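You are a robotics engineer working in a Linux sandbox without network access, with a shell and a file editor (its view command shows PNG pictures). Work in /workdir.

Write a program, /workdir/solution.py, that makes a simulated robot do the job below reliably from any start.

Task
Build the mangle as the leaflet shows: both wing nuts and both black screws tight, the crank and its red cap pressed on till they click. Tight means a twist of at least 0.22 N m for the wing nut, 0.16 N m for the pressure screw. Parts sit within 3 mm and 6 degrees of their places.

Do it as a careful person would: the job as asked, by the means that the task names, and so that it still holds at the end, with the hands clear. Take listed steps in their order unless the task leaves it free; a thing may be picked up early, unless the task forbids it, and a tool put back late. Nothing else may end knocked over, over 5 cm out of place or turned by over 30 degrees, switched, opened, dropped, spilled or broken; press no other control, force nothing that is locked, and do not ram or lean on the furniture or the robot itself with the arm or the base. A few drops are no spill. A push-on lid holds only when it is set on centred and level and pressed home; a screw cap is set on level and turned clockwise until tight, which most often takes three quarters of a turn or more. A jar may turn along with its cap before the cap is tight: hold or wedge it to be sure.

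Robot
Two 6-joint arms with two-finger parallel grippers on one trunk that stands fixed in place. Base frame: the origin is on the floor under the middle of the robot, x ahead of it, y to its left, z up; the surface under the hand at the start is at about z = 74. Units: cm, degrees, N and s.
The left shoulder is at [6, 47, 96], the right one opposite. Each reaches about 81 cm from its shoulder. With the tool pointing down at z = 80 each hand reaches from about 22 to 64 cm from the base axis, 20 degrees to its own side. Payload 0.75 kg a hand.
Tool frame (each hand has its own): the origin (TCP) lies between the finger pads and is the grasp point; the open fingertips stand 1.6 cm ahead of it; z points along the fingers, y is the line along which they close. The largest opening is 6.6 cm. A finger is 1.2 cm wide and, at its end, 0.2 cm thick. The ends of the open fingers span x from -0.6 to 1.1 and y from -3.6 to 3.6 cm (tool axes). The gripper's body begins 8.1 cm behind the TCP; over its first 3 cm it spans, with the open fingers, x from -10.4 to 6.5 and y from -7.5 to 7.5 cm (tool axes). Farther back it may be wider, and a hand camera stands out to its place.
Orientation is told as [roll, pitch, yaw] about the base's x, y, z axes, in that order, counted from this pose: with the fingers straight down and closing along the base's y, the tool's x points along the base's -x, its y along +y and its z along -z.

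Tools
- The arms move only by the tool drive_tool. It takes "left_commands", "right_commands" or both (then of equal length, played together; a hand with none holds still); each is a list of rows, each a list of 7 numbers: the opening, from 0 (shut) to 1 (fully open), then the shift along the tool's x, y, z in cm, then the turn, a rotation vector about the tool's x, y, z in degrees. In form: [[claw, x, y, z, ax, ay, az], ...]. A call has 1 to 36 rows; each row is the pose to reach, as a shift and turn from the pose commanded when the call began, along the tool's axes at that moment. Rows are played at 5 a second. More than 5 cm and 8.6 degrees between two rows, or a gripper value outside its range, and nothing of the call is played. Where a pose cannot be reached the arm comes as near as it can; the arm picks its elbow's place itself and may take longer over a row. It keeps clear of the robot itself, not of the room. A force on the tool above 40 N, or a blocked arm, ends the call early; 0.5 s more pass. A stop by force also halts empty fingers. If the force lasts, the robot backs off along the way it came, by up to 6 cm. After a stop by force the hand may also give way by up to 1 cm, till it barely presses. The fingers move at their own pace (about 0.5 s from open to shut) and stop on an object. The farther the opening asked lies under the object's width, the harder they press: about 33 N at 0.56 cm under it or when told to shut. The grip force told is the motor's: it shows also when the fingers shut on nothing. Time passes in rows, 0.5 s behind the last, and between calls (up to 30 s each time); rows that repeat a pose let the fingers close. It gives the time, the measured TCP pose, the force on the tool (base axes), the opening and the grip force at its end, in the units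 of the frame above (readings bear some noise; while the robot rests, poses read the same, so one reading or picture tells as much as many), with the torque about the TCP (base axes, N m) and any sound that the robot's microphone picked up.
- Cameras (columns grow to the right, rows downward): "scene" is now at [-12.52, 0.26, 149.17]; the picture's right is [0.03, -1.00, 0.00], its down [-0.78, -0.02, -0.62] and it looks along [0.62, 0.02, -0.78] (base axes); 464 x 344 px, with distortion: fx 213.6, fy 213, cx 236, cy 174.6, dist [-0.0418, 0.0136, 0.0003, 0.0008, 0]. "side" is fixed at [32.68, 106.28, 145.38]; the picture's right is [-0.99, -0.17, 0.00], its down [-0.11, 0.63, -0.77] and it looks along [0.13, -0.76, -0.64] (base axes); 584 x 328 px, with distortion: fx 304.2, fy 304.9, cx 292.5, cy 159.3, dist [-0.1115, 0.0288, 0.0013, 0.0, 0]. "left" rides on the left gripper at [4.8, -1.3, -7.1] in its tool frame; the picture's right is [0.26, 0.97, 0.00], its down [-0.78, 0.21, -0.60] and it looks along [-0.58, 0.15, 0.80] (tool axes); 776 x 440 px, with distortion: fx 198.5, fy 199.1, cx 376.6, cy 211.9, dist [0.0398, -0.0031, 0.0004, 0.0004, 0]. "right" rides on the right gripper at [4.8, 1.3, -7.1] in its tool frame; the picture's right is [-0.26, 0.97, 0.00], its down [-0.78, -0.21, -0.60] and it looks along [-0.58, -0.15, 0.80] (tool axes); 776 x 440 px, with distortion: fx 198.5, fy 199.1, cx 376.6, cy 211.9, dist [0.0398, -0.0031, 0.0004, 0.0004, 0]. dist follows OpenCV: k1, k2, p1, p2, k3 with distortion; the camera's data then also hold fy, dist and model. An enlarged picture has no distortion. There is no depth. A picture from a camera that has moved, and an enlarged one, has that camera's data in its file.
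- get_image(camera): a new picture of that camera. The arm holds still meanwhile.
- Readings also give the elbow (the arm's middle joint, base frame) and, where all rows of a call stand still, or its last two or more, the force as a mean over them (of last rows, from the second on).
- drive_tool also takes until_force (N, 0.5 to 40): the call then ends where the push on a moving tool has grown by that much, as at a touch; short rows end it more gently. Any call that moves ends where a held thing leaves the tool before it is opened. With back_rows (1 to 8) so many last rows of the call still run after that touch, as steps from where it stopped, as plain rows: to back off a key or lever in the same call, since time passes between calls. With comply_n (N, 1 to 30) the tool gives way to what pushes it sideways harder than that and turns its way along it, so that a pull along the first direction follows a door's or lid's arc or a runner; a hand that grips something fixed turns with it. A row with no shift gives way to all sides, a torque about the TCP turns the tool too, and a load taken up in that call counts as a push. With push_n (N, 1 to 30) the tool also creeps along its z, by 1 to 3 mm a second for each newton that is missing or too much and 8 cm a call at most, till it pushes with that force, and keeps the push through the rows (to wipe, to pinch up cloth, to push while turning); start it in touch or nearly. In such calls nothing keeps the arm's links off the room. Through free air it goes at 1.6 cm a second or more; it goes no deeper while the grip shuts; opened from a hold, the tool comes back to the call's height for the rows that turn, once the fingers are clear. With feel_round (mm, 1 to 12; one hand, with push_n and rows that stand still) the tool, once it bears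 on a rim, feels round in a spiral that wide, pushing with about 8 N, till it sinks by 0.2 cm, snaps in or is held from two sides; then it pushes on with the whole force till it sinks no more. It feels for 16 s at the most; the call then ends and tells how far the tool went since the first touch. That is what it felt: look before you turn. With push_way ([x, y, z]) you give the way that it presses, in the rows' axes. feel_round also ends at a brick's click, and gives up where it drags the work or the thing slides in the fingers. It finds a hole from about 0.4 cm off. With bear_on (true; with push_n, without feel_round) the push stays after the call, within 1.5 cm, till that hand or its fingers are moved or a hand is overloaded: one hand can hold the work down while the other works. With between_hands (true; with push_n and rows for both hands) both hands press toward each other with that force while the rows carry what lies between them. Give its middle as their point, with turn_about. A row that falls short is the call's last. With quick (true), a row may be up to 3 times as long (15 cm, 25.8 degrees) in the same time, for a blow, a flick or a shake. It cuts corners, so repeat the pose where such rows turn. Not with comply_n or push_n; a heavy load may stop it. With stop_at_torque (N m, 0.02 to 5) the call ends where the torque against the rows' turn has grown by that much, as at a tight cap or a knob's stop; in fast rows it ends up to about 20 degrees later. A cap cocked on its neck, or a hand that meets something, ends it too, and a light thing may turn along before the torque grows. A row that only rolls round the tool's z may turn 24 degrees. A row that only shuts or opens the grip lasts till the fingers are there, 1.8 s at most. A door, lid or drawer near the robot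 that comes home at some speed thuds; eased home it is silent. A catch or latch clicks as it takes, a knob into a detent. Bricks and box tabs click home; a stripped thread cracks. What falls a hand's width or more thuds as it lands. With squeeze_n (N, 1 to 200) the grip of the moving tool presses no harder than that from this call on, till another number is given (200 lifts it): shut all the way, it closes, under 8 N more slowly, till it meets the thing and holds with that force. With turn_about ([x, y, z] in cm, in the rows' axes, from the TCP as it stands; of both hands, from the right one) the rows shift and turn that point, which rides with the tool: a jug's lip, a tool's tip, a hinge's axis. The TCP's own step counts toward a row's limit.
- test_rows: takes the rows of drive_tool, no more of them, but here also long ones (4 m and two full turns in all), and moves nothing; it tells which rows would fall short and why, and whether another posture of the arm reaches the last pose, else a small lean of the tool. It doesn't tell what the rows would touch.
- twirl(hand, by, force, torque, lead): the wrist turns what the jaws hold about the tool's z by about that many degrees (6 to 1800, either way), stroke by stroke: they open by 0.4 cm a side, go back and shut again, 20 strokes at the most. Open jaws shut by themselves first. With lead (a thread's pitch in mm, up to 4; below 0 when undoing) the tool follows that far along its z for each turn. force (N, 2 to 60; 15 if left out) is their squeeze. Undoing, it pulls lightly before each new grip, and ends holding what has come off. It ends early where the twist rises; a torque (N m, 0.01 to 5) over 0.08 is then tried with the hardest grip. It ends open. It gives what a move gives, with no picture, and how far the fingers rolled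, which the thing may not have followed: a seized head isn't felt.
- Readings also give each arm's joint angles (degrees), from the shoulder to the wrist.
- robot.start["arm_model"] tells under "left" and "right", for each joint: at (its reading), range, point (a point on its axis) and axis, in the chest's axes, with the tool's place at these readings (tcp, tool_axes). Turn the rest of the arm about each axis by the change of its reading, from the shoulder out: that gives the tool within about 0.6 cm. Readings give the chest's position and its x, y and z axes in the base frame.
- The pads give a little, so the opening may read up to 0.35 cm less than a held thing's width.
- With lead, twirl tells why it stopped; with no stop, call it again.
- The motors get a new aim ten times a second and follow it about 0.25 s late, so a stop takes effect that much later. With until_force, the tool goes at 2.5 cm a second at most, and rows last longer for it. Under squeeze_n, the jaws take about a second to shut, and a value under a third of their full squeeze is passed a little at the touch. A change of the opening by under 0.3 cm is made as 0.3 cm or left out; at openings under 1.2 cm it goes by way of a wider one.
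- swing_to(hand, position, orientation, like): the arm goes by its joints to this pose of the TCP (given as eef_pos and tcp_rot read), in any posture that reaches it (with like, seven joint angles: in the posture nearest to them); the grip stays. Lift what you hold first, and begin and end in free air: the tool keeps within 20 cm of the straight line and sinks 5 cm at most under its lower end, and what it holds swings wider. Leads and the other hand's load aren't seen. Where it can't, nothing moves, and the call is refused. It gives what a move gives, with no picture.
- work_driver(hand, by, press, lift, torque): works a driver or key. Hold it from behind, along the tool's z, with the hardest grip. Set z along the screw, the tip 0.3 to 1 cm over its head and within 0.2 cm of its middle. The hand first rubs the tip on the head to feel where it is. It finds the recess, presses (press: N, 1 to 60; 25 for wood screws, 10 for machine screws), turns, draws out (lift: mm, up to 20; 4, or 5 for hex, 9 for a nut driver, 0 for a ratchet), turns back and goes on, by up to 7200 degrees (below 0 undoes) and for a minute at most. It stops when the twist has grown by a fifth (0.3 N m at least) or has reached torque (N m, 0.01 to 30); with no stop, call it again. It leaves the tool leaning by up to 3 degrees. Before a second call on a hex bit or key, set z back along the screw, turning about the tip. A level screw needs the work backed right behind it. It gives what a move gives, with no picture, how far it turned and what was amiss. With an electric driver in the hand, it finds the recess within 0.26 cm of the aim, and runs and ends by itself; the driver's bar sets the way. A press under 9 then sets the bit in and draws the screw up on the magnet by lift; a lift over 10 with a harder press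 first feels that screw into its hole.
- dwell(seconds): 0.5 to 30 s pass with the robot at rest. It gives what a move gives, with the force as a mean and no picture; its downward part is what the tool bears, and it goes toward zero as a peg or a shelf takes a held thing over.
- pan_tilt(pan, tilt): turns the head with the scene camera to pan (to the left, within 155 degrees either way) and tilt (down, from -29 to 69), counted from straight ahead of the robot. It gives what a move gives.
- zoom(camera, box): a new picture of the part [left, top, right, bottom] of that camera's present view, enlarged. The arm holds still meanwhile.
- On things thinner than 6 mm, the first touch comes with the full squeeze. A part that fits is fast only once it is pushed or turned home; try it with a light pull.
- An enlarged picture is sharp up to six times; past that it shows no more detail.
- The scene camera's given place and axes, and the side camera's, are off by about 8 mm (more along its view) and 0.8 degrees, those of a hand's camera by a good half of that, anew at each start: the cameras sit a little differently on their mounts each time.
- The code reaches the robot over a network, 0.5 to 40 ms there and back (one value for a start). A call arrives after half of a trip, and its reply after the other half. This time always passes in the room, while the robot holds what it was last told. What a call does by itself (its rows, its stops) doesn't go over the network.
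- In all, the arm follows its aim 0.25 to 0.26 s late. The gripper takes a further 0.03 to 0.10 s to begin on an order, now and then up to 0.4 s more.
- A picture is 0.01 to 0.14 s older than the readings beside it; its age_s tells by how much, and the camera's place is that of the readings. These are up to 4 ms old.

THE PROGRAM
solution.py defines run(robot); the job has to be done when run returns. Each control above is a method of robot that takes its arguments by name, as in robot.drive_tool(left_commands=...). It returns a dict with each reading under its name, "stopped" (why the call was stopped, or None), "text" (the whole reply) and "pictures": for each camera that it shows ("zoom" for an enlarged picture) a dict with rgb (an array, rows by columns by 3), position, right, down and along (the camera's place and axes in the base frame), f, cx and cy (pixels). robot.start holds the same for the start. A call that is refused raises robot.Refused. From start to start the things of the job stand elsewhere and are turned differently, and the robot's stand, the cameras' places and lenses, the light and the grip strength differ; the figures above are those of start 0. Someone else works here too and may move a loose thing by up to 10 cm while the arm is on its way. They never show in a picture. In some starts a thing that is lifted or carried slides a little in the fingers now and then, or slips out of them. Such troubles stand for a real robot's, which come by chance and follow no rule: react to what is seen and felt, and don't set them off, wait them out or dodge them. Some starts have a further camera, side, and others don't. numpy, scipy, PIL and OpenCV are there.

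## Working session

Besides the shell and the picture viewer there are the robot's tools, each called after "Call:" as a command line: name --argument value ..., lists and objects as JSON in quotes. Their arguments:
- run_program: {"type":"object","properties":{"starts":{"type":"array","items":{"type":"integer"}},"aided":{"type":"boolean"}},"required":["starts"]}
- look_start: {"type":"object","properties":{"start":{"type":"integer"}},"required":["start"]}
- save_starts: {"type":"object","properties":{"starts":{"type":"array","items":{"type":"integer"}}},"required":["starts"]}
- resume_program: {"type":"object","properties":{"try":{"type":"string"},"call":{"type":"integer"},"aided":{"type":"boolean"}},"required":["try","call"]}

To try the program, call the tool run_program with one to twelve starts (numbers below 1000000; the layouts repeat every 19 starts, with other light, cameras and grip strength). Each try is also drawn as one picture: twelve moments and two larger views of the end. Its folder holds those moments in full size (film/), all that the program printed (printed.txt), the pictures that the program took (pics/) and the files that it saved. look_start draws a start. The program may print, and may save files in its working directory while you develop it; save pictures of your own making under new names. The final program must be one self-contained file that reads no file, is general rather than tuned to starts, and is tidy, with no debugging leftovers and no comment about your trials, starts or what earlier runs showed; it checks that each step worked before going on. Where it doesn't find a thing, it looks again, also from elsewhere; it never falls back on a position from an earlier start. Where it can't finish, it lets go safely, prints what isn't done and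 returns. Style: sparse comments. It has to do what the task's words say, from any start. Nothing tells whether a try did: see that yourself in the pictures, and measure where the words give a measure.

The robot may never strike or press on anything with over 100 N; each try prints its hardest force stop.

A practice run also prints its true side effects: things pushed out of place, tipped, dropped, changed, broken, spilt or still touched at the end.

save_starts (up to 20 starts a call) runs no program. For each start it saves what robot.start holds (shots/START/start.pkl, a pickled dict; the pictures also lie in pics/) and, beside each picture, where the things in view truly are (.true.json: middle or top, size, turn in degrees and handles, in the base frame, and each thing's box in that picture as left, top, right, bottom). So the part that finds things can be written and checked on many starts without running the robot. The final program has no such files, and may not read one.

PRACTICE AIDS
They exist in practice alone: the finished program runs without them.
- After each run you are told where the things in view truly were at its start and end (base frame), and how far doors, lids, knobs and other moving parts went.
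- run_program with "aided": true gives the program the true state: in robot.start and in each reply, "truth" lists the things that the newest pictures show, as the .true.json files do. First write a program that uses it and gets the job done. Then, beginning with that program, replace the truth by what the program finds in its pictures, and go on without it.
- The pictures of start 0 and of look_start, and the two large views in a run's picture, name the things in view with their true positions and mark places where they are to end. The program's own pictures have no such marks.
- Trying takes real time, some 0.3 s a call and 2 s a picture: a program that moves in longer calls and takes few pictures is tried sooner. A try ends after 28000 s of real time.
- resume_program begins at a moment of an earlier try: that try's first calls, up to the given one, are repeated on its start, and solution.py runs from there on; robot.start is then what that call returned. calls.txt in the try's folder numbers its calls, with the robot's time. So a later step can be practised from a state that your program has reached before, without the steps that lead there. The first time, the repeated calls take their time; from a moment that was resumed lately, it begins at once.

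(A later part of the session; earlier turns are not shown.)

```bash
cd /workdir/dev; cat job.py | head -420
```

```text
from walk import *

# ---------------------------------------------------------------- putting a thing in

SIDES = (-1, 1)
PRESS_Z, RED_Z, SPRING_Z, BUTTON_Z, BAR_TOP, COLLAR_X = 10.4, 10.04, 12.24, 14.38, POST_TOP + BAR, 12.23
SCREW_LOOSE, SCREW_TIGHT, PITCH = 16.5, 16.0, 0.125
CRANK_SEAT = shift(COLLAR_X, 0, DRIVE_Z) @ turn(0, 90, 0)

# stroke, opening between strokes, the twist that is tight, the turns till then, height of the fingertips
WINDINGS = {'wing nut': (180, 4.2, 0.22, 6.1, 0.5), 'screw': (240, 4.4, 0.16, 4.0, KNOB_Z + 0.1)}


@dataclass
class Seat:
    """Where a thing goes in the frame. Along the way out: where it can first catch, where it is clear of all, and
    how far it may fall. Across that way: the play to search in, and the points of the thing that have to be true.
    Where the thing would hide its seat, that is looked at from aside (toward the camera, back, up, and rolled).
    A thing that goes in at a slant comes to rest in another pose."""
    T: np.ndarray
    entry: float
    hover: float
    drop: float = 0.0
    play: tuple = (0.65, 0.65)
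    points: tuple = ((0, 0, 0),)
    level: bool = False
    aside: tuple = None
    bite: float = 0.9
    rest: np.ndarray = None

    @property
    def home(self):
        return self.T if self.rest is None else self.rest


PAN_SEAT = Seat(shift(0, 0, FLOOR), 0.6, 3.0)


class Fitter(Walker):
    def loose(self, name):
        """The nearest thing of a kind that is not yet built in."""
        things = [t for t in self.world.all(name) if not t.within(self.world.frame)]
        if not things:
            raise Trouble(f'no {name} to be found')
        return min(things, key=lambda t: np.linalg.norm(t.T[:3, 3] - self.left.chain.base))

    def axes(self, seat):
        """The two directions across a seat's way out, and that way itself, in the base frame."""
        return self.world.frame.T[:3, [1, 2, 0] if seat.level else [0, 1, 2]].T

    def hovering(self, goal, seat):
        (ahead, y, z, roll), R = seat.aside or (0, 0, 0, 0), self.world.frame.T[:3, :3]
        place = goal[:3, 3] + seat.hover * self.axes(seat)[2] + R @ (0, y, z)
        return pose(place, rot(roll * R[:, 0]) @ goal[:3, :3]) @ shift(ahead, 0, 0)

    def seatings(self, thing, seat):
        """The grasps with which a thing can be put in: value, grasp, the thing's turn on its seat, the height to let go at."""
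        arm, frame, out = self.fitter(thing), self.world.frame, self.axes(seat)[2]
        cloud = self.world.cloud([thing])
        found, known = [], {}
        for G in grasps(thing.name):
            period, opening = thing.kind.period, min(span(thing.name, G) + 0.6, OPEN)
            spins = np.arange(0, 360, period) if period else np.array([0, 180]) - yaw_of(G[:, 1:])
            for spin in spins:
                goal = frame.T @ seat.T @ turn(0, 0, spin) @ G
                key = (np.round(goal, 2) + 0.0).tobytes()
                if key not in known:
                    known[key] = None
                    qs = [arm.solve(T, slack=0.5) for T in (goal, self.hovering(goal, seat))]
                    if all(q is not None and abs(q[4]) > 12 for q in qs):
                        rooms = ((h, arm.room(raised(goal, h, out), cloud, opening)) for h in np.arange(0, seat.drop + 0.01, 0.2))
                        known[key] = next(((-0.6 * h + 0.3 * min(r[0], 1.5) - (qs[0][5] / 140) ** 2, h) for h, r in rooms
                                           if r[0] > 0.4 and r[1] > 0.08), None)
                if known[key]:
                    found.append((known[key][0], G, spin, known[key][1]))
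        return found

    def fetch(self, thing, seat, rehearse=False):
        """Takes a thing in a way that suits its seat; gives the seat for this grasp, or None if the grasp failed."""
        arm, seatings = self.fitter(thing), self.seatings(thing, seat)
        if not seatings:
            raise Trouble(f'no way to put in the {thing.name}')
        best = max(s[0] for s in seatings)
        seatings = [s for s in seatings if s[0] > best - 2.0]
        takes = self.bring(thing, list({id(s[1]): s[1] for s in seatings}.values()))
        _, G, opening, spin, height = max(((value + s[0], G, opening, *s[2:]) for value, G, opening in takes
                                           for s in seatings if s[1] is G), key=lambda option: option[0])
        seat = replace(seat, T=seat.T @ turn(0, 0, spin), drop=height)
        self.log(f'fetch {thing.name} lean {angle(G[:3, 2], -EZ):.0f} height {height:.1f}')  #DBG
        if rehearse:
            self.use(arm)
            arm.travel(self.hovering(self.world.frame.T @ seat.T @ G, seat), 4.0)
            self.locate(arm)
        return seat if self.take(arm, thing, G, opening) else None

    def aim(self, thing, T):
        """The tool's pose that has a held thing at a place in the frame."""
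        return self.world.frame.T @ T @ inv(thing.seat)

    def sight_in(self, arm, thing):
        """Finds the frame and the held thing in the hand's pictures."""
        sight = self.recall(arm) if thing.name == 'pan' else self.locate(arm)
        self.holds(arm, thing, sight if thing.kind.size > 5 else None)

    def height(self, arm, goal, out=EZ):
        return (arm.T - goal)[:3, 3] @ out

    def work_in(self, arm, goal, seat):
        """Feeds a thing in by short steps, and rubs it round wherever it is held up. True once it is past its entry."""
        a, b, out = self.axes(seat)
        sizes, aim = [1.0, 1.3], seat.entry - 0.3
        for _ in range(12):
            arm.line(raised(goal, aim, out), 0.25, False)
            height = self.height(arm, goal, out)
            self.log(f'  feed {aim - seat.entry:.2f} {self.axes(seat) @ (arm.T - raised(goal, seat.entry, out))[:3, 3]} {gap(arm.T, goal)[1]:.1f} f {self.axes(seat) @ arm.force}')  #DBG
            if height >= seat.entry - seat.bite and height > aim + (0.17 if arm.force @ out > 4 else 0.33):
                if not sizes:
                    return False
                size = sizes.pop(0)
                arm.rub(raised(goal, aim, out), size * seat.play[0] * a, size * seat.play[1] * b)
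                height = self.height(arm, goal, out)
                self.log(f'  rubbed {self.axes(seat) @ (arm.T - raised(goal, seat.entry, out))[:3, 3]} {gap(arm.T, goal)[1]:.1f} f {self.axes(seat) @ arm.force}')  #DBG
            if height < seat.entry - seat.bite:
                return True
            aim = min(height, seat.entry + 0.1) - 0.4
        return False

    def find_shaft(self, arm):
        """Where the end of the drive roller's shaft is across the frame."""
        frame, roller, end = self.world.frame, self.world.all('drive roller')[0], (15.0, 0, 0)
        sight = arm.look(apply(roller.T, end), 2.0)
        fit = self.world.track(sight, roller, spread(0.1, 0.15, 0.15, 0.02, 0.02, 0.02), 0.25)
        found = apply(inv(frame.T) @ sight.camera @ fit.T, end)
        self.log(f'shaft {fit.score:.2f} n {fit.count} {found}', sight, [roller], fit)  #DBG
        return found[1:] if fit.score > 0.3 else (0, DRIVE_Z)

    def suits(self, arm, thing, seat):
        """Whether a thing can be put in as it now sits in the hand."""
        if (gap(inv(thing.seat), thing.grasp) < np.array([0.5, 7])).all():
            return True
        goal, out = self.aim(thing, seat.T), self.axes(seat)[2]
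        room = arm.room(raised(goal, seat.drop, out), self.world.cloud([thing]), min(arm.opening + 0.6, OPEN))
        return room[0] > 0.3 and room[1] > 0.03 and all(arm.solve(raised(goal, h, out), slack=0.4) is not None for h in (0, seat.hover))

    def thread(self, arm, thing, seat):
        """Brings a held thing to its seat, lines it up and works it in past its entry; gives the tool's goal or None."""
        out = self.axes(seat)[2]
        arm.travel(self.hovering(self.aim(thing, seat.T), seat))
        self.sight_in(arm, thing)
        if seat.level:
            seat.T[1:3, 3] = self.find_shaft(arm)
        for attempt, hop in enumerate((0, 0.2, -0.2, 0.4, -0.4)):
            if not self.suits(arm, thing, seat):
                return None
            if seat.aside and not attempt:
                arm.line(raised(self.aim(thing, seat.T), seat.entry + 2.2, out))
            arm.line(raised(self.aim(thing, seat.T), seat.entry + 0.7, out), 1.0)
            (self.holds if seat.aside else self.sight_in)(arm, thing)
            goal = self.aim(thing, seat.T)
            goal = raised(goal, hop, np.cross(goal[:3, 1], out))
            arm.settle(raised(goal, seat.entry + 0.3, out), 0.07, apply(thing.seat, seat.points), 4, out)
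            self.log(f'  settle {arm.misses}')  #DBG
            self.truth(arm, thing)  #DBG
            if self.work_in(arm, goal, seat):
                self.truth(arm, thing)  #DBG
                return goal
        arm.line(raised(goal, seat.entry + 1.5, out))
        return None

    def lower(self, arm, goal, end, out=EZ):
        """Moves the tool in to a distance from a goal, in stages, as long as nothing holds it up."""
        start = self.height(arm, goal, out)
        for height in np.linspace(start, end, math.ceil(max(start - end, 0) / 1.5) + 1)[1:]:
            arm.line(raised(goal, height, out), 0.4, False)
            self.log(f'  lower {height:.2f} {self.world.frame.T[:3, :3].T @ (arm.T - raised(goal, height, out))[:3, 3]} f {arm.force}')  #DBG
            if self.height(arm, goal, out) > height + 0.6:
                break

    def release(self, arm, thing, T, lift=None):
        """Lets go of a thing that belongs at T in the frame, and draws the hand up or back."""
        opening = min(span(thing.name, inv(thing.seat)) + 0.7, OPEN)
        thing.attach(self.world.frame, T)
        with suppress(Bump, Lost):
            arm.relax()
        arm.grip(opening)
        arm.line(backed(arm.T, 4) if lift is None else self.above(arm, arm.T, lift))

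    def seated(self, arm, thing, seat, turns=(0,), within=0.65):
        """Checks in pictures that a thing sits at its seat; where it does not, finds how it lies."""
        T, out = thing.seat, EX if seat.level else EZ
        period = thing.kind.period if len(turns) > 1 else 0
        perches = [pose(h * out) @ T for h in np.linspace(0, seat.entry, 2 + int(seat.entry / 1.5))]
        for guesses in ([T @ turn(0, 0, a) for a in turns[1:]], [P @ turn(0, 0, a) for P in perches for a in turns]):
            score = self.inspect(arm, thing, guesses)
            found = thing.seat @ turn(0, 0, yaw_of(inv(thing.seat) @ T) if period or not thing.kind.period else 0)
            off = np.abs(apply(found, thing.shape.vertices) - apply(T, thing.shape.vertices)).max()
            self.truth(arm, thing)  #DBG
            self.stack(arm)  #DBG
            self.log(f'seated {thing.name} {score:.2f} off {off:.2f}')  #DBG
            if score > (0.36 if len(guesses) >= len(turns) else 0.42) and off < within:
                thing.seat = pose(T[:3, 3], thing.seat[:3, :3]) if period else T
                return True
            if len(guesses) < len(turns):
                thing.seat = T
                if 'roller' in thing.name:
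                    self.face(arm, thing.T[:3, 3], 26, 40, bearing=yaw_of(self.world.frame.T) + 90)
        if score > 0.36 or self.recover(thing):
            return False
        self.tell(f'The {thing.name} is hard to see at its seat, and lies nowhere else.')
        thing.attach(self.world.frame, T)
        return True

    def fit(self, name, seat, finish, adjust=None):
        """Takes a thing of a kind, works it into its seat and finishes there; begins anew where a step fails."""
        self.clear_round(name, seat.home)
        frame, thing, plan = self.world.frame, self.loose(name), None
        arm, plain = self.fitter(thing), name not in ('wing nut', 'crank', 'cap')

        def action():
            nonlocal plan
            if plain and plan and not thing.carried_by(arm) and gap(thing.T, frame.T @ plan.home)[0] < 1.5:
                self.use(arm)
                arm.travel(self.hovering(frame.T @ plan.T @ thing.grasp, replace(plan, hover=plan.hover + 2)))
                thing.attach(frame, plan.home)
                if self.seated(arm, thing, plan):
                    return True
            if plan is None or not thing.carried_by(arm):
                plan = self.fetch(thing, seat, seat.aside and name != 'cap')
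                if plan is None:
                    return False
                plan = adjust(thing, plan) if adjust else plan
            try:
                goal = None
                with suppress(Barred):
                    goal = self.thread(arm, thing, plan)
                if goal is not None:
                    return finish(arm, thing, plan, goal)
            except Lost as lost:
                if lost.args or thing.host is not arm or gap(arm.trail @ thing.seat, frame.T @ plan.T)[0] > plan.hover + 1:
                    raise
                self.tell(f'The {name} has slipped from the fingers at its seat.')
                self.release(arm, thing, plan.home)
                return self.seated(arm, thing, plan) and plain
            self.put_back(arm, thing)
            return False
        self.persist(thing, action, 'put in')

    def let_down(self, arm, thing, seat, goal):
        self.lower(arm, goal, seat.drop or -0.1)
        if self.height(arm, goal) > seat.drop + 0.8:
            arm.line(raised(goal, seat.hover))
            return False
        self.release(arm, thing, seat.T, max(seat.hover - seat.drop - 2, 3))
        if seat.aside:
            arm.line(self.hovering(goal, replace(seat, hover=seat.hover + 2)))
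        return self.seated(arm, thing, seat)

    def press(self, arm, goal, out, most):
        """Pushes toward a goal, harder and harder, till it clicks."""
        with suppress(Bump):
            for force in range(6, most + 1, 3):
                if arm.clicks or self.height(arm, goal, out) < -0.7:
                    break
                arm.push(raised(goal, self.height(arm, goal, out) - 0.1, out), -out, force)
                self.log(f'  push {force} {self.world.frame.T[:3, :3].T @ (arm.T - goal)[:3, 3]} {gap(arm.T, goal)[1]:.1f} f {self.world.frame.T[:3, :3].T @ arm.force}')  #DBG
        arm.push(arm.T, -out, 0)

    def press_home(self, arm, thing, seat, goal):
        """Presses a thing on the shaft; where the pads would slip first, the fingertips press on its face."""
        out, arm.clicks = self.axes(seat)[2], 0
        face, narrow = (HUB, 1.7) if thing.name == 'crank' else (thing.kind.high[2], 0.0)
        tips = raised(goal, face - apply(inv(thing.seat), FINGERS[0].vertices)[:, 2].min(), out)
        self.lower(arm, goal, 0.3, out)
        self.press(arm, goal, out, 18)
        self.release(arm, thing, seat.T)
        for _ in range(4):
            if not arm.clicks:
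                arm.grip(narrow)
                arm.line(raised(tips, 1.2, out))
                arm.settle(raised(tips, 0.8, out), 0.1, tries=3, up=out)
                self.lower(arm, tips, 0.1, out)
                self.press(arm, tips, out, 39)
                arm.line(backed(arm.T, 3))
            if arm.clicks:
                return True
            if not self.seated(arm, thing, seat) and not thing.within(self.world.frame):
                return False
        raise Trouble(f'the {thing.name} does not click')

    def wind(self, thing, pads):
        """Turns a held nut or screw stroke by stroke; gives the turns made, and whether it has come tight."""
        arm, (stroke, wide, tight, expected, _), idle, turned = self.left, WINDINGS[thing.name], [], 0.0
        start = arm.chain.sign * arm.q[5]

        def done():
            return arm.chain.sign * arm.q[5] - start

        while turned < 360 * (expected + 2):
            if arm.roll(stroke - done(), stop_at_torque=0.45 * tight)['stopped']:
                arm.grip(0, 40)
                for _ in range(12):
                    arm.send([arm.command @ turn(0, 0, 2.5)] * 2)
                    self.log(f'  step {done():.1f} {arm.moment[2] - np.median(idle or [0.08]):.2f} f {arm.force} o {arm.opening}')  #DBG
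                    if arm.moment[2] - np.median(idle or [0.08]) > 1.4 * tight:
                        return (turned + done()) / 360, True
                if done() < stroke - 20:
                    continue
            else:
                idle = (idle + [arm.moment[2]])[:5]
            self.log(f'  stroke {turned + done():.0f} m {arm.moment[2]} f {arm.force} o {arm.opening} {arm.T[:3, 3] - pads(turned / 360)}')  #DBG
            back = stroke * round(done() / stroke)
            turned, start = turned + done(), start + done() - back
            if abs(arm.force[2]) > 4:
                arm.relax()
            arm.grip(wide)
            arm.roll(-back)
            goal = pose(pads(turned / 360), arm.T[:3, :3])
            if arm.miss(goal, [(0, 0, 0)]) > 0.2:
                arm.settle(goal, 0.15, tries=2)
            arm.grip(0, 15)
        return turned / 360, False

    def tighten(self, thing, foot):
        """Winds a nut or a screw down to a place. Unless it comes tight after the due turns, a picture has to show it there."""
        arm, frame, total = self.left, self.world.frame, 0.0
        stroke, wide, _, expected, tip = WINDINGS[thing.name]

        def pads(turns):
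            return apply(frame.T, foot + (0, 0, tip + TIP + PITCH * max(expected - total - turns, 0) * (thing.name == 'screw')))

        def action():
            nonlocal total
            if not thing.within(frame) and not thing.carried_by(arm):
                raise Trouble(f'the {thing.name} has come off')
            if not thing.carried_by(arm):
                self.use(arm)
                T = self.rolled(pose(pads(0), DOWN), -stroke / 2)
                T = turn(0, 0, -wrap(yaw_of(T[:, 1:]) - yaw_of(thing.T[:, 1:]), thing.kind.period) * (thing.name != 'screw')) @ T
                arm.travel(backed(pose(pads(0), T[:3, :3]), 5), wide + 0.2)
                self.locate(arm)
                T = pose(pads(0), T[:3, :3])
                arm.line(backed(T, 1.5))
                arm.settle(T, 0.1, tries=3)
                arm.grip(0, 15)
                arm.line(raised(arm.T, -0.2))
            thing.attach(frame, flat(*foot, yaw_of(inv(frame.T) @ thing.T)))
            before = yaw_of(inv(thing.T) @ arm.T)
            turns, tight = self.wind(thing, pads)
            total += turns
            self.log(f'turns {turns:.2f} {tight}')  #DBG
            arm.relax()
            arm.grip(wide)
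            thing.seat = flat(*foot, yaw_of(inv(frame.T) @ arm.T) - before + 30 * (thing.name != 'screw'))
            arm.line(self.above(arm, arm.T, 4.0))
            self.stack(arm)  #DBG
            return tight and (abs(total - expected) < 1 or self.seated(arm, thing, Seat(thing.seat, 0.7, 4.0), (0, -20, 20), 0.4))
        self.persist(thing, action, 'tighten')

    def rolled(self, T, angle):
        """A pose turned about the tool's axis so that the left arm's last joint is at an angle."""
        arm = self.left
        P = next(P for P in (T, T @ turn(0, 0, 90)) if arm.solve(P) is not None)
        return P @ turn(0, 0, angle - arm.chain.sign * arm.solve(P)[5])

    def stack(self, arm):  #DBG
        if 'truth' in arm.reply:  #DBG
            import harness  #DBG
            self.log('stack ' + harness.report(arm.reply['truth']))  #DBG

    def truth(self, arm, thing):  #DBG
        items = arm.reply.get('truth', [])  #DBG
        if items:  #DBG
            mid = apply(thing.T, (thing.kind.low + thing.kind.high) / 2) + (self.world.frame.T[:3, 3] * (-1, -1, 0))  #DBG
            frame = [x['centre'] for x in items if 'frame' in x['name']]  #DBG
            for x in items:  #DBG
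                off = np.array(x['centre']) - np.array(frame[0]) * (1, 1, 0) - mid if frame else np.ones(3) * 9  #DBG
                if np.linalg.norm(off) < 1.5 and abs(max(x['size']) - max(thing.kind.high - thing.kind.low)) < 0.4:  #DBG
                    self.log(f'     truth {x["name"]} off {self.world.frame.T[:3, :3].T @ off} yaw {x["yaw"]} tilt {x["tilt"]}')  #DBG


# ---------------------------------------------------------------- the leaflet's steps

class Job(Fitter):
    def prepare(self):
        frame, bar, pan = self.world.frame, self.loose('top bar'), self.loose('pan')
        ahead = state_of(frame.T) - (max(frame.T[0, 3] - 35, 0), 0, 0)
        self.park(bar, ahead)
        if not self.seatings(pan, PAN_SEAT):
            self.bring(pan, grasps('pan'))
            self.park(pan, ahead)
            self.walk_frame()

    def put_pan(self):
        """The pan goes in by one corner first, which finds the corner of the rim."""
        arm, frame, pan = self.left, self.world.frame, self.loose('pan')

        def action():
            if pan.carried_by(arm):
                x, y, _ = apply(inv(frame.T), pan.T[:3, 3])
                if abs(x) < 4 and -14 < y < 4:
                    arm.line(shift(*-(y + 14) * frame.T[:3, 1]) @ arm.T)
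                self.put_back(arm, pan)
                self.regain(frame)
            plan = self.fetch(pan, PAN_SEAT, rehearse=True)
            if plan is None:
                return False
            arm.travel(self.aim(pan, shift(0, -14, 3) @ plan.T))
            self.sight_in(arm, pan)
            k = np.sign((plan.T @ inv(pan.seat))[0, 2])
            corner = shift(k * 8.5, -5, FLOOR)

            def at(inward, height, tilt):
                lean = corner @ turn(4.5 * tilt, 3.2 * k * tilt, 0) @ inv(corner)
                return self.aim(pan, shift(-k * inward, inward, height) @ lean @ plan.T)
            for y in (14.5, 11.5, 8.5, 4.5, 0):
                goal = shift(*-y * frame.T[:3, 1]) @ at(0.3 if y else 0.45, 2.2, 1)
                arm.line(goal, 1.0)
                self.log(f'  pan in {y} {frame.T[:3, :3].T @ (arm.T - goal)[:3, 3]} {gap(arm.T, goal)[1]:.1f} f {arm.force}')  #DBG
                if gap(arm.T, goal)[0] > 1.5:
                    raise Bump
```

```bash
cd /workdir/dev; sed -n 420,900p job.py
```

```text
                    raise Bump
                arm.settle(goal, 0.3, tries=1)
            self.sight_in(arm, pan)
            arm.settle(at(0.45, 0.9, 1), 0.15, tries=2)
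            for step in ((0.45, 0.0, 1), (-0.5, 0.0, 1), (-0.5, -0.1, 0)):
                arm.trace([blend(arm.T, at(*step), s) for s in (0.25, 0.5, 0.75, 1)], False)
                self.log(f'  pan {step} {frame.T[:3, :3].T @ (arm.T - at(0, 0, step[2]))[:3, 3]} f {arm.force}')  #DBG
            self.release(arm, pan, plan.T, 4.0)
            done = self.seated(arm, pan, plan)
            arm.line(shift(*-12 * frame.T[:3, 1]) @ arm.T)
            return done
        self.persist(pan, action, 'put in')
        pan.shape = HOLLOW_PAN

    def put_pair(self, name, z, *args, **options):
        for k in SIDES:
            self.fit(name, Seat(shift(k * WALL_X, 0, z), *args, **options), self.let_down)

    def put_brass(self):
        self.put_pair('brass bearing', SLOT_FOOT, POST_TOP - SLOT_FOOT, 16.0, 6.0, (0.65, 0.2))

    def put_rollers(self):
        def finish(arm, roller, seat, goal):
            """The drive roller is left at the stop against which the crank will press it."""
            self.lower(arm, goal, 0.1)
            goal = pose(-0.3 * self.axes(seat)[0]) @ goal
            arm.line(raised(goal, 0.1), 0.15, False)
            return self.let_down(arm, roller, replace(seat, T=shift(-0.3, 0, 0) @ seat.T), goal)
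        self.fit('drive roller', Seat(shift(0.07, 0, DRIVE_Z), 1.3, 15.5, play=(0.65, 0.1)), finish)
        self.fit('blue roller', Seat(shift(0, 0, PRESS_Z), 2.5, 11.5, play=(0.3, 0.5)), self.let_down)

    def put_red(self):
        self.put_pair('red bearing', RED_Z, POST_TOP - RED_Z, 10.6, 2.4, (0.65, 0.2))

    def put_springs(self):
        self.put_pair('spring', SPRING_Z, 1.2, 8.4, 0.6, (0.45, 0.45), bite=0.55)

    def put_buttons(self):
        self.put_pair('button', BUTTON_Z, 0.72, 6.3, 0.4, (0.45, 0.45), bite=0.4)

    def put_bar(self):
        frame, studs = self.world.frame, [(k * WALL_X, k * STUD_Y, 0) for k in SIDES]

        def finish(arm, bar, seat, goal):
            """The bar is swung a little on its way down, in case one end is still on top of its stud."""
            heights = np.linspace(self.height(arm, goal), seat.entry - 1.4, 25)
            arm.trace([raised(goal, h) @ turn(0, 0, 2 * math.sin(n * math.pi / 4)) for n, h in enumerate(heights)], False)
            self.truth(arm, bar)  #DBG
            return self.let_down(arm, bar, seat, goal)
        self.fit('top bar', Seat(shift(0, 0, POST_TOP), STUD_TOP - POST_TOP, 6.0, points=studs, aside=(7, -6.5, 0, 0), bite=0.45), finish)
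        frame.shape, frame.merged = TOPPED_FRAME, self.world.all('top bar')

    def put_nuts(self):
        frame = self.world.frame

        def adjust(nut, seat):
            yaw = yaw_of(inv(frame.T) @ self.rolled(self.aim(nut, seat.T), -90) @ nut.seat)
            return replace(seat, T=flat(*seat.T[:3, 3], yaw))

        def finish(arm, nut, seat, goal):
            arm.line(raised(goal, 0.45), 0.25, False)
            self.tighten(nut, seat.T[:3, 3])
            return True
        for k in SIDES:
            self.fit('wing nut', Seat(shift(k * WALL_X, k * STUD_Y, BAR_TOP), STUD_TOP - BAR_TOP, 5.0, play=(0.45, 0.45), bite=0.7), finish, adjust)

    def screw_holds(self, screw, leans):
        """The ways to take a screw. From a hole of the bar it is backed out by the wrist alone."""
        if screw.within(self.world.frame):
            return [(value, self.left, G, opening) for value, G, opening in self.options(self.left, screw, grasps('screw'))
                    if self.left.chain.sign * self.left.solve(screw.T @ G)[5] > UNDOING - 165]
        candidates = ([G for lean in leans for G in shifting_grasps('screw', screw.T, lean)] if screw.T[2, 2] > 0.99
                      else turning_grasps('screw', screw.T, [0]))
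        return [(value, arm, G, opening) for arm in (self.left, self.right) for value, G, opening in self.options(arm, screw, candidates)
                if arm.solve(raised(screw.T @ G, 4), slack=0.8) is not None]

    def plan_carry(self, screw, holes):
        """The arm, the grasp and the seat for standing a screw in the first of some holes that can be reached, or None.
        A hand that leans far sees little of the frame, and goes to the hole on its own side."""
        frame, cloud = self.world.frame, self.world.cloud([screw])
        for leans, choice in ((LEANS, holes), ((54,), holes), ((62,), holes[::-1])):
            every = self.screw_holds(screw, leans)
            for hole in choice:
                found = []
                for (value, arm, G, opening), spin in product(every, range(0, 360, 20)):
                    T = hole @ turn(0, 0, spin)
                    there = self.rate(arm, frame.T @ T @ G, cloud, opening, hover=4.0)
                    if there is not None and arm.solve(raised(frame.T @ T @ G, 4.5), slack=1) is not None:
                        found.append((value + there + (arm is self.left), arm, G, opening, T))
                if found:
                    return max(found, key=lambda f: f[0])[1:]
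        return None

    def stand_screw(self, screw, holes):
        """Leaves a screw standing in the first of some holes; it goes by way of another, or of the table, if no arm reaches that far."""
        arm, T = None, None

        def action():
            nonlocal arm, T
            if arm is None or not screw.carried_by(arm):
                plan = self.plan_carry(screw, holes)
                if plan is None:
                    self.shift_thing(screw, lambda place: self.options(self.left, screw, turning_grasps('screw', place, [0]), place, True))
                    return False
                arm, G, opening, T = plan
                self.log(f'carry by {arm.side} lean {angle(G[:3, 2], -EZ):.0f} to {T[:3, 3]}')  #DBG
                if not self.take(arm, screw, G, opening):
                    return False
            seat = Seat(T, BAR_TOP - SCREW_LOOSE, 4.2, play=(0.45, 0.45), bite=0.7)
            goal = self.thread(arm, screw, seat)
            if goal is None:
                self.put_back(arm, screw)
                return False
            self.lower(arm, goal, -0.1)
            self.release(arm, screw, T, 3.0)
            return self.seated(arm, screw, seat, (0, -20, 20)) and gap(T, holes[0])[0] < 1
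        self.persist(screw, action, 'put in')

    def put_screws(self):
        holes = [shift(k * WALL_X, 0, SCREW_LOOSE) for k in SIDES]
        for n in range(2):
            screw = self.loose('screw')
            self.stand_screw(screw, holes[n:])
            self.tighten(screw, np.r_[screw.seat[:2, 3], SCREW_TIGHT])

    def put_boards(self):
        """A board is set on its pins with the tongue raised, so that the hand keeps clear of the rollers and the bar."""
        for k in (1, -1):
            T, holes = flat(0, k * BRACKET_PIN_Y, BRACKET_TOP, 90 + 90 * k), [(j * WALL_X, 0, 0) for j in SIDES]

            def finish(arm, board, seat, goal):
                self.holds(arm, board)  #DBG
                self.release(arm, board, T)
                arm.line(self.hovering(goal, replace(seat, hover=7.0)))
                return self.seated(arm, board, seat)
            self.fit('board', Seat(T @ shift(0, 0, 0.7) @ turn(16, 0, 0), 0.85, 4.0, 0.4, (0.9, 0.45), holes,
                                   aside=(0, 3.2 * k, 0.5, 14 * (k > 0)), bite=0.55, rest=T), finish)

    def put_crank(self):
        self.fit('crank', Seat(CRANK_SEAT, 3.1, 6.5, play=(0.5, 0.6), level=True, aside=(0, 2, 1.5, 0)), self.press_home)

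    def put_cap(self):
        T = CRANK_SEAT @ flat(0, 0, HUB, 90)
        self.fit('cap', Seat(T, 1.45, 5.0, play=(0.5, 0.6), level=True, aside=(0, 0, 2.5, 0), bite=0.7), self.press_home)

    def button_offset(self, k):
        """How far a button is off the middle between its posts, as seen from the side."""
        arm, frame = self.left if k < 0 else self.right, self.world.frame
        button = max(self.world.all('button'), key=lambda b: k * b.seat[0, 3])
        button.seat, at = shift(k * WALL_X, 0, BUTTON_Z - 0.1), apply(frame.T, (k * WALL_X, 0, 14))
        self.face(arm, at, 15, 60, bearing=yaw_of(frame.T) + 90 * (k + 1))
        self.locate(arm)
        sight = arm.look(at, 3.5)
        fit = self.world.track(sight, button, spread(0.1, 0.3, 0.06, 3, 1.5, 0.1), 0.45)
        offset = apply(inv(frame.T) @ sight.camera @ fit.T, (0, 0, 0.75))[1]
        self.log(f'button {k} {fit.score:.2f} n {fit.count} {offset:.2f} {rotvec(inv(frame.T) @ sight.camera @ fit.T)}', sight, [button], fit)  #DBG
        self.stack(arm)  #DBG
        return offset

    def cage_roller(self, y):
        """Closes the fingers lightly round the blue roller, astride the bar, with their middle at a place across the frame."""
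        arm, frame, cage = self.left, self.world.frame, grasp(0, y, PRESS_Z + 0.55, 0, 4)
        self.use(arm)
        arm.travel(raised(frame.T @ cage, 9.5), 5.0)
        self.locate(arm)
        goal = frame.T @ cage
        arm.line(raised(goal, 1.0))
        for _ in range(5):
            arm.line(goal)
            arm.send([arm.command])
            if (np.abs((inv(goal) @ arm.T)[:3, 3]) < (0.4, 0.04, 0.25)).all():
                break
        arm.grip(0, 4)
        self.log(f'caged {y:.2f} {_} {rotvec(arm.T @ inv(goal))[2]:.1f} {frame.T[:3, :3].T @ (arm.T - goal)[:3, 3]} o {arm.opening} {arm.reply["left_finger_force"]}')  #DBG
        arm.grip(5.0)
        arm.line(raised(goal, 9.5))

    def level_bearing(self, k):
        """Presses two fingertips on the ledge that a red bearing makes outside its wall."""
        frame, opening = self.world.frame, 3.2
        cloud = self.world.cloud([t for t in self.world.things if t.name in IN_SLOTS])
        presses = [upright(k * (WALL_X + 0.7), 0, SPRING_Z + 0.2, 90 + 90 * k, lean) @ shift(0.15, 0, -TIP) for lean in (30, 38, 46)]
        ways = [(self.rate(arm, backed(frame.T @ P, 2), cloud, opening), arm, P) for arm in (self.left, self.right) for P in presses]
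        ways = [way for way in ways if way[0] is not None]
        if not ways:
            raise Barred
        _, arm, P = max(ways, key=lambda way: way[0])
        self.use(arm)
        arm.travel(backed(frame.T @ P, 7), 4.6)
        self.locate(arm)
        goal, arm.claw = frame.T @ P, opening / OPEN
        arm.line(backed(raised(goal, 0.6), 1.5))
        arm.settle(backed(raised(goal, 0.6), 0.5), 0.1, tries=3)
        arm.line(raised(goal, 0.6), 0.25, False)
        arm.line(raised(goal, -0.1), 0.25, False)
        for force in (3, 7):
            arm.push(raised(goal, self.height(arm, goal) - 0.05), -EZ, force)
            self.log(f'caged {k} {arm.side} {force} {frame.T[:3, :3].T @ (arm.T - goal)[:3, 3]} f {arm.force}')  #DBG
        arm.line(backed(raised(goal, 0.6), 1.0), 0.5, False)
        arm.line(backed(goal, 7))

    def right_springs(self):
        """The blue roller tends to lie off the crest of the other, and so to lever its springs against the posts."""
        aim, pressed = 0.0, False
        for attempt in range(18):
            try:
                offsets = np.array([self.button_offset(k) for k in SIDES])
                worst = np.abs(offsets).argmax()
                side = np.sign(offsets[worst])
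                if abs(offsets[worst]) < (0.21 if attempt < 8 else 0.26):
                    return
                pressed = side * offsets[1 - worst] < (-0.15 if pressed else 0.2)
                if pressed:
                    self.level_bearing(SIDES[worst])
                else:
                    aim = side * (min(side * aim + 0.07, 0.4) if side * aim > 0 else 0.15)
                    self.cage_roller(aim)
            except (Bump, Barred):
                self.back_off()
            except Lost:
                self.regain(self.world.frame)
        raise Trouble('the springs still lean')

    def withdraw(self):
        """Sets down what a hand still holds, and takes the hands out of the way."""
        for arm in sorted((self.left, self.right), key=lambda a: a is not self.busy):
            with suppress(Exception):
                for thing in [t for t in self.world.things if t.host is arm]:
                    self.put_back(arm, thing)
            with suppress(Exception):
                if arm.reply[arm.side + '_finger_force'] > 3 and not arm.load():
                    arm.grip(arm.opening + 1.0)
                    arm.line(backed(arm.T, 3))
            with suppress(Exception):
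                self.stand_aside(arm)


STEPS = (('survey', 'finding the parts'), ('prepare', 'making room'), ('put_pan', 'drip pan'),
         ('walk_frame', 'bringing the frame within reach'), ('put_brass', 'brass bearings'), ('put_rollers', 'rollers'),
         ('put_red', 'red bearings'), ('put_springs', 'springs'), ('put_buttons', 'buttons'), ('put_bar', 'top bar'),
         ('put_nuts', 'wing nuts'), ('put_screws', 'pressure screws'), ('put_boards', 'feed boards'),
         ('put_crank', 'crank'), ('put_cap', 'red cap'), ('right_springs', 'setting the springs upright'))


def run(robot):
    job = Job(robot)
    for n, (step, name) in enumerate(STEPS):
        try:
            getattr(job, step)()
            job.tell(f'Done: {name}.')
        except Exception as trouble:
            print(f'Stopped ({trouble!r}). Not done: ' + ', '.join(what for _, what in STEPS[n:]) + '.')
            break
    else:
        print('The mangle is built.')
    job.withdraw()
```

```bash
cd /workdir/dev; cat world.py
```

```text
from shapes import *

# ---------------------------------------------------------------- what is where

DECK = np.array([(17.6, y, z) for y in range(-68, 69) for z in (78, 81, 83.8)]
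                + [(6 + r * math.cos(a), k * 47 + r * math.sin(a), z) for k in (1, -1) for a in np.arange(-1.6, 1.7, 0.1)
                   for r, z in ((14.5, 78), (13, 83.8), (11, 87), (8, 91), (7, 95))])
SLOP = np.diag([0.05, 0.05, 0.05, 0.1, 0.1, 0.1]) ** 2
LARGE = [['frame'], ['top bar'], ['blue roller'], ['pan'], ['drive roller']]
SMALL = [['board'], ['block'], ['crank'], ['red bearing'], ['cap'], ['brass bearing'], ['button'], ['spring', 'wing nut']]


class Trouble(Exception):
    pass


class Lost(Exception):
    """A thing has left the hand, or is not where it was."""


class Bump(Exception):
    """An arm has been stopped on its way."""


class Barred(Trouble):
    """An arm cannot get where it is to go."""


class Mark:
    """A place on the table where a thing has lain still."""

    def __init__(self, T):
        self.T = T


class Thing:
    """A thing lies at a mark, sits at a place in another thing, or is in a hand."""

    def __init__(self, name, T):
        self.name, self.kind = name, KINDS[name]
        self.shape, self.merged = self.kind.shape, []
        self.source = self.grasp = self.width = None
        self.lay(T)

    def lay(self, T):
        self.mark, self.host, self.seat = Mark(T), None, None

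    def attach(self, host, seat):
        self.mark, self.host, self.seat = None, host, seat

    @property
    def T(self):
        return self.mark.T if self.host is None else self.host.T @ self.seat

    def within(self, other):
        return self is other or isinstance(self.host, Thing) and self.host.within(other)

    def carried_by(self, arm):
        return self.host is arm is not None or isinstance(self.host, Thing) and self.host.carried_by(arm)


class Head:
    """The scene camera, with the error of its mount."""
    sigmas, fix = np.array([0.8, 0.8, 1.2, 0.8, 0.8, 0.8]), np.eye(4)

    def __init__(self):
        self.errors, self.doubt = np.zeros(6), np.diag(self.sigmas ** 2)

    def forward(self, told):
        return told @ twist(self.errors)

    def rates(self, told):
        return np.eye(6)


class Sight:
    """A picture, the rig that bore the camera, and the camera's pose on that rig."""

    def __init__(self, view, rig, q, lens, screens=()):
        self.view, self.rig, self.q, self.lens, self.screens = view, rig, q, lens, list(screens)

    @property
    def camera(self):
        return self.rig.fix @ self.rig.forward(self.q) @ self.lens


def levelled(T, like):
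    """A pose put at the height and the tilt of another."""
    return pose((*T[:2, 3], like[2, 3]), swivel(T[:3, :3] @ like[2, :3], EZ) @ T[:3, :3])


def grounded(T, eye, like):
    """A pose moved along the line of sight to the height of another, and levelled."""
    return levelled(pose(eye + (T[:3, 3] - eye) * (like[2, 3] - eye[2]) / (T[2, 3] - eye[2]), T[:3, :3]), like)


def stitch(whole, tiles, scale=8.0, low=(16, -58), high=(94, 104)):
    """Joins pictures taken from one point into one that looks straight down."""
    eye = whole.told[:3, 3]
    w, h = round((high[1] - low[1]) * scale), round((high[0] - low[0]) * scale)
    v, u = np.mgrid[:h, :w].reshape(2, -1)
    points = np.c_[high[0] - v / scale, high[1] - u / scale, np.full(w * h, TABLE)]
    total, weights, base = np.zeros((h, w, 3), np.float32), np.full((h, w, 1), 1e-9, np.float32), None
    for view in [whole] + tiles:
        uv = view.project(apply(inv(view.told), points)).reshape(h, w, 2).astype(np.float32)
        image = cv2.remap(view.rgb, uv, None, cv2.INTER_CUBIC).astype(np.float32)
        edge = np.minimum(uv, np.float32((view.w - 1, view.h - 1)) - uv).min(2)
        weight = ramp(edge, 2, 30)[..., None] ** 2
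        if base is None:
            base, weight = image, weight * 1e-3
        else:
            fair = (edge > 8) & (base.min(2) > 70) & (np.maximum(base, image).max(2) < 240)
            if fair.sum() > 500:
                image *= np.median(base[fair] / (image[fair] + 0.5), axis=0)
        total += weight * image
        weights += weight
    return dict(rgb=np.clip(total / weights, 0, 255).astype(np.uint8), f=scale * (eye[2] - TABLE), position=eye,
                cx=(high[1] - eye[1]) * scale + 0.5, cy=(high[0] - eye[0]) * scale + 0.5, right=-EY, down=-EX, along=-EZ)


def table_tint(view, camera):
    """The table's colour in a picture, or None if little of the table is in it."""
    uv = np.mgrid[0:view.w:4, 0:view.h:4].reshape(2, -1).T
    d = view.rays(uv) @ camera[:3, :3].T
    p = camera[:3, 3] + d * ((TABLE - camera[2, 3]) / d[:, 2:])
    uv = uv[(d[:, 2] < 0) & (p[:, 0] > 27) & (p[:, 0] < 62) & (p[:, 1] > -30) & (p[:, 1] < 70)]
    chroma, light = view.chroma[uv[:, 1], uv[:, 0]], view.light[uv[:, 1], uv[:, 0]]
    return np.median(chroma[light > np.median(light)], axis=0) if len(uv) > 300 else None


class World:
    def __init__(self):
        self.things, self.sightings = [], []
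        self.head = Head()
        self.top, self.hidden, self.backdrop = None, np.array([[0, 0, 99.0]]), np.zeros((0, 3))

    def all(self, name):
        return [t for t in self.things if t.name == name]

    @property
    def frame(self):
        return self.all('frame')[0]

    def parts_of(self, thing):
        return [t for t in self.things if t.within(thing)]

    def screens(self, sight, skip=()):
        """All that may stand between a camera and a thing, in the camera's frame."""
        back = inv(sight.camera)
        return sight.screens + [(t.shape, back @ t.T) for t in self.things if t not in skip]

    def outline_table(self, sight):
        """The table's edges are the first long straight lines outward from its middle."""
        view = sight.view
        edges = np.minimum(tinted_norm(cv2.morphologyEx(view.smooth, cv2.MORPH_GRADIENT, np.ones((5, 5)))), 30)

        def lines(out, distances, along, slope):
            out, side = rot((0, 0, slope)) @ out, rot((0, 0, slope + 90)) @ out
            p = distances[:, None, None] * out + along[:, None] * side + TABLE * EZ
            uv = view.project(apply(inv(sight.camera), p.reshape(-1, 3))).reshape(len(distances), -1, 2)
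            return np.percentile(cv2.remap(edges, uv.astype(np.float32), None, cv2.INTER_LINEAR, borderValue=30), 15, axis=1)

        sides = ((-EX, np.arange(-33, -17, 0.2), np.arange(-65, 30.0)), (EY, np.arange(62, 106, 0.2), np.arange(-68, -30.0)),
                 (-EY, np.arange(25, 60, 0.2), np.arange(30, 68.0)))
        slope = max(np.arange(-4, 4.1, 0.25), key=lambda slope: lines(*sides[0], slope).sum())
        self.top = np.array([(1, 0, -84)] + [(*(rot((0, 0, slope)) @ out)[:2], -distances[found.argmax() if found.any() else -1] - 0.2)
                                            for out, distances, along in sides
                                            for found in [lines(out, distances, along, slope) > 9]])

    def cloud(self, skip=(), arm=None):
        """Points on all things, but for some and for what an arm carries."""
        return np.vstack([apply(t.T, t.kind.cloud) for t in self.things if t not in skip and not t.carried_by(arm)]
                         + [self.backdrop, DECK])

    def inland(self, points):
        """How far points lie inside the table's edge, and outside the stretch that the leaflet hides."""
        points = np.atleast_2d(points)[:, :2]
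        inside, outside = ((points @ planes[:, :2].T + planes[:, 2]).max(1) for planes in (self.top, self.hidden))
        return np.minimum(-inside, outside)

    def outline_leaflet(self, sight):
        """What stands pale and unknown behind the frame is the leaflet."""
        plan = Plan(sight.view, sight.camera, (52, 22), np.array([40, 82]), TABLE, 2, self.screens(sight))
        pale = (plan.like('table') < 0.5) & (plan.like('cream') + plan.like('white') > 0.7)
        points = np.argwhere(cv2.morphologyEx(pale.astype(np.uint8), cv2.MORPH_OPEN, np.ones((3, 3))))[:, ::-1]
        points = points / plan.scale + plan.corner
        local = apply(inv(self.frame.T), np.c_[points, np.zeros(len(points))])
        points = points[(local[:, 1] > 9) & (np.abs(points[:, 1] - self.frame.T[1, 3] * points[:, 0] / self.frame.T[0, 3]) < 32)]
        if len(points) > 100:
            hull = ConvexHull(points)
            self.hidden = hull.equations - (0, 0, 1.0)
            columns = np.round(points[:, 1] / 1.5)
            self.backdrop = np.array([(points[columns == c, 0].min() + 0.5, 1.5 * c, TABLE + z)
                                      for c in np.unique(columns) for z in np.arange(0, 32, 1.5)])

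    def leeway(self, sight, X, shift_sigma, yaw_sigma):
        """What is known beforehand of a thing that lies on the table at X in the camera's frame."""
        A = carry(inv(sight.lens @ X))
        J = sight.rig.rates(sight.q)
        up = carry(pose(R=(sight.camera @ X)[:3, :3].T))
        loose = up @ np.diag([shift_sigma, shift_sigma, 0.06, 0.2, 0.2, yaw_sigma]) ** 2 @ up.T
        return np.linalg.inv(A @ (J @ sight.rig.doubt @ J.T + SLOP) @ A.T + loose)

    def polish(self, sight, kind, T, others, spread_cm=0.6):
        """Fits the edges of a thing that lies near T."""
        X = inv(sight.camera) @ T
        prior = self.leeway(sight, X, spread_cm, 6 if kind.period or abs(T[2, 2]) < 0.99 else 0.5)
        reach = int(np.clip(spread_cm * sight.view.f[0] / apply(X, kind.shape.middle)[2], 4, 24))
        return refine(sight.view, kind.shape, X, prior, others, (reach, max(3, reach // 2), 3))

    def track(self, sight, thing, prior, radius):
        """Fits a thing that is thought to be within radius (cm) of where it is believed to be."""
        X, view, others = inv(sight.camera) @ thing.T, sight.view, self.screens(sight, [thing, *thing.merged])
        pixels = radius * view.f[0] / max(np.linalg.norm(apply(X, thing.shape.middle)), 5)
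        starts = [X] + ([T for _, T in slide(view, thing.shape, X, pixels, others, 3)] if pixels > 7 else [])
        reach = int(np.clip(pixels / 2, 6, 20))
        fits = [refine(view, thing.shape, T, prior, others, (reach, reach // 2 + 1, 3), X) for T in starts]
        return max(fits, key=lambda f: f.score * min(f.count, 0.7 * fits[0].count + 1))

    def find(self, sight, kind, middle, half, skip=(), yaws=None, rest=None):
        """The likeliest thing of a kind in a stretch of table: its score and its fit."""
        others, rest = self.screens(sight, skip), kind.rests[0] if rest is None else rest
        shape, half = kind.shape, np.broadcast_to(half, 2).astype(float)
        period = kind.period if abs(rest[2, 2]) > 0.99 else 360
        step = 0 if not period else 30 if kind.size < 2.5 else 15 if kind.size < 6 else 8
        angles = [0] if not period else np.arange(0, period, step) if yaws is None else yaws
        centre = apply(rest, shape.middle)
        plan = Plan(sight.view, sight.camera, middle, half + 1.5 * kind.size + 3, centre[2], 8 if kind.size < 6 else 3, others)
        mass = cv2.GaussianBlur(plan.like(kind.colour) * plan.known, (0, 0), min(0.4 * kind.size, 2) * plan.scale)
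        cells, found = np.ceil(half / 7).astype(int), []
        for cell in np.ndindex(*cells):
            at, reach = middle[:2] + half * ((2 * np.array(cell) + 1) / cells - 1), (half / cells).max()
            a, b = (np.maximum((at + k * reach - plan.corner) * plan.scale, 0).astype(int) for k in (-1, 1))
            if mass[a[1]:b[1] + 1, a[0]:b[0] + 1].max() > 0.1:
                poses = [flat(*at, 0, yaw) @ shift(-centre[0], -centre[1], 0) @ rest for yaw in angles]
                tries = sorted((plan.match(shape, T, reach) for T in poses), key=lambda m: -m[0])
                found += [m for m in tries[:3] if self.inland(m[1][:3, 3])[0] > 0]
        best = (0.0, None)
        for _, T in sorted(found, key=lambda m: -m[0])[:5]:
            poses = [pose(T[:3, 3], rot((0, 0, a * step)) @ T[:3, :3]) for a in ((-0.33, 0, 0.33) if step else (0,))]
            fill, T = max((plan.match(shape, P, 0.3 * kind.size + 0.5) for P in poses), key=lambda m: m[0])
            fit = self.polish(sight, kind, T, others, 0.3 + 0.03 * kind.size)
            fit.fill, fit.rest = fill, rest
            score = math.sqrt(max(fill, 0) * fit.score)
            if score > best[0]:
                best = (score, fit)
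        return best

    def touches(self, thing, T):
        return cKDTree(self.cloud(self.parts_of(thing))).query(apply(T, thing.kind.cloud))[0].min() < 0.9

    def search(self, sights, thing, middle, half):
        """Looks for a thing however it lies, on the table or on another, and takes the best match as its place; gives the score."""
        kind, own, found = thing.kind, self.parts_of(thing), []
        lifts = (0, 1.7, BRACKET_TOP + 0.5) if thing.name == 'board' else (0, 1.7)
        for sight, lift, rest in product(sights, lifts, kind.rests):
            score, fit = self.find(sight, kind, middle, half, own, rest=shift(0, 0, lift) @ rest)
            T = grounded(sight.camera @ fit.T, sight.camera[:3, 3], fit.rest) if fit else None
            if score > 0.27 and (not lift or thing.name != 'frame' and self.touches(thing, T)):
                tries = [self.find(other, kind, apply(T, kind.shape.middle), 0.4, own, [0], pose(T[2, 3] * EZ, T[:3, :3]))
                         for other in sights if other is not sight] + [(score, fit)]
                value = sum(max(f.fill, 0) * f.score ** 2 * f.count for _, f in tries if f)
                found.append((value * (1 + 0.05 * (rest[2, 2] > 0.99) - 0.05 * (lift > 0)), max(s for s, _ in tries), T))
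        _, score, T = max(found, key=lambda f: f[0], default=(0, 0.0, thing.T))
        self.values = sorted(((round(v), round(float(T[2, 2]), 2), round(float(T[2, 3]) - 74, 1)) for v, _, T in found), reverse=True)[:5]  #DBG
        thing.lay(T @ turn(0, 0, 180) if thing.name == 'frame' and T[0, 1] < 0 else T)
        return score

    def find_bore(self, sights, cap):
        """The two ends of the cap look alike, but for the dark bore in one."""
        ends = (cap.T, cap.T @ shift(0, 0, cap.kind.high[2]) @ turn(180, 0, 0))
        sight, n = min(product(sights, (0, 1)), key=lambda pair: unit((inv(ends[pair[1]]) @ pair[0].camera)[:3, 3])[2])
        X = self.polish(sight, cap.kind, ends[n], self.screens(sight, [cap])).T
        bore, rim = (np.median(ndimage.map_coordinates(sight.view.light, sight.view.project(apply(X, ring(0, 0, 0, r))).T[::-1], order=1))
                     for r in (0.3, 0.87))
        self.values = (round(bore - rim, 2), n)  #DBG
        cap.lay(ends[n if bore < rim - 0.25 else 1 - n])

    def find_perch(self, sight, thing):
        """Fits a thing that may lean on others in all its freedom."""
        kind, others = thing.kind, self.screens(sight, self.parts_of(thing))
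        X, middle = inv(sight.camera) @ thing.T, shift(*kind.shape.middle)
        a, b = np.minimum(120 / (kind.high - kind.low)[1::-1], 20)
        fits = [refine(sight.view, kind.shape, X @ middle @ turn(*tilt, 0) @ inv(middle), spread(0.8, 0.8, 0.8, a, b, 5), others, (20, 10, 5, 3))
                for tilt in ((0, 0), (a, 0), (-a, 0), (0, b), (0, -b))]
        fit = max(fits, key=lambda f: f.score)
        if fit.score > self.polish(sight, kind, thing.T, others).score + 0.08:
            thing.lay(sight.camera @ fit.T)

    def note(self, sight, thing, fit):
        """Records a sighting of a thing on the table, and betters the calibration with all sightings."""
        X = sight.lens @ fit.T
        A = carry(inv(X))
        ray = np.r_[inv(fit.T)[:3, 3], 0, 0, 0] * (0.002 + 0.015 / thing.kind.size)
        cover = np.linalg.inv(fit.info / 6 + np.eye(6) * 1e-3) + A @ SLOP @ A.T + np.outer(ray, ray)
        self.sightings.append((sight.rig, sight.q, X, A, np.linalg.inv(cover), thing.mark))

    def sighted(self, mark):
        return any(s[5] is mark for s in self.sightings)

    def calibrate(self, rounds=2):
        rigs, marks = ({id(s[k]): s[k] for s in self.sightings} for k in (0, 5))
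        sizes = [len(r.sigmas) for r in rigs.values()] + [3] * len(marks)
        where = {key: np.arange(a, a + n) for key, a, n in zip([*rigs, *marks], np.cumsum([0] + sizes), sizes)}
        for _ in range(rounds):
            H, g = np.eye(sum(sizes)) * 1e-3, np.zeros(sum(sizes))
            for key, rig in rigs.items():
                H[where[key], where[key]] += 1 / rig.sigmas ** 2
                g[where[key]] -= rig.errors / rig.sigmas ** 2
            for rig, q, X, A, W, mark in self.sightings:
                r = untwist(inv(mark.T) @ rig.forward(q) @ X)
                across = carry(pose(R=mark.T[:3, :3].T))[:, [0, 1, 5]]
                J, i = np.c_[A @ rig.rates(q), -across], np.r_[where[id(rig)], where[id(mark)]]
                JW = J.T @ W / math.sqrt(1 + r @ W @ r / 16)
                H[np.ix_(i, i)] += JW @ J
                g[i] -= JW @ r
            doubt = np.linalg.inv(H)
            x = doubt @ g
            for key, rig in rigs.items():
                rig.errors, rig.doubt = rig.errors + x[where[key]], doubt[np.ix_(where[key], where[key])]
            for key, mark in marks.items():
                dx, dy, yaw = x[where[key]]
                mark.T = pose(mark.T[:3, 3] + (dx, dy, 0), rot((0, 0, yaw)) @ mark.T[:3, :3])

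    def take_stock(self, sight, groups=LARGE + SMALL, middle=np.array([48.0, 22.0]), half=(26, 72)):
        """Finds the things that are not yet known."""
        for group in groups:
            while True:
                names = [n for n in group if len(self.all(n)) < KINDS[n].count]
                tries = [(*self.find(sight, KINDS[n], middle, half), n) for n in names if n != 'drive roller']
                for blue in self.all('blue roller') if names == ['drive roller'] else []:
                    yaws = yaw_of(blue.T) + np.array([0, 180])
                    tries = [(*self.find(sight, KINDS[names[0]], apply(blue.T, (0, k * 7.5, 0)), 2, yaws=yaws), names[0])
                             for k in (1, -1)]
                score, fit, name = max(tries, key=lambda t: t[0], default=(0, None, None))
                if score < 0.3:
                    break
                self.add(sight, name, fit)

    def add(self, sight, name, fit):
        T = grounded(sight.camera @ fit.T, sight.camera[:3, 3], fit.rest)
        if name == 'frame' and T[0, 1] < 0:
            T, fit.T, fit.info = T @ turn(0, 0, 180), fit.T @ turn(0, 0, 180), carry(turn(0, 0, 180)) @ fit.info @ carry(turn(0, 0, 180))
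        thing = Thing(name, T)
        self.things.append(thing)
        self.note(sight, thing, fit)
        if name == 'block':
            for k in (1, -1):
                self.things.append(Thing('screw', T))
                self.things[-1].attach(thing, shift(k * SCREW_X, 0, SCREW_REST))
        if name == 'drive roller' and self.all('blue roller'):
            self.things.append(Thing('rack', levelled(pose((T + self.all('blue roller')[0].T)[:3, 3] / 2, T[:3, :3]), shift(0, 0, TABLE))))
        return thing
```

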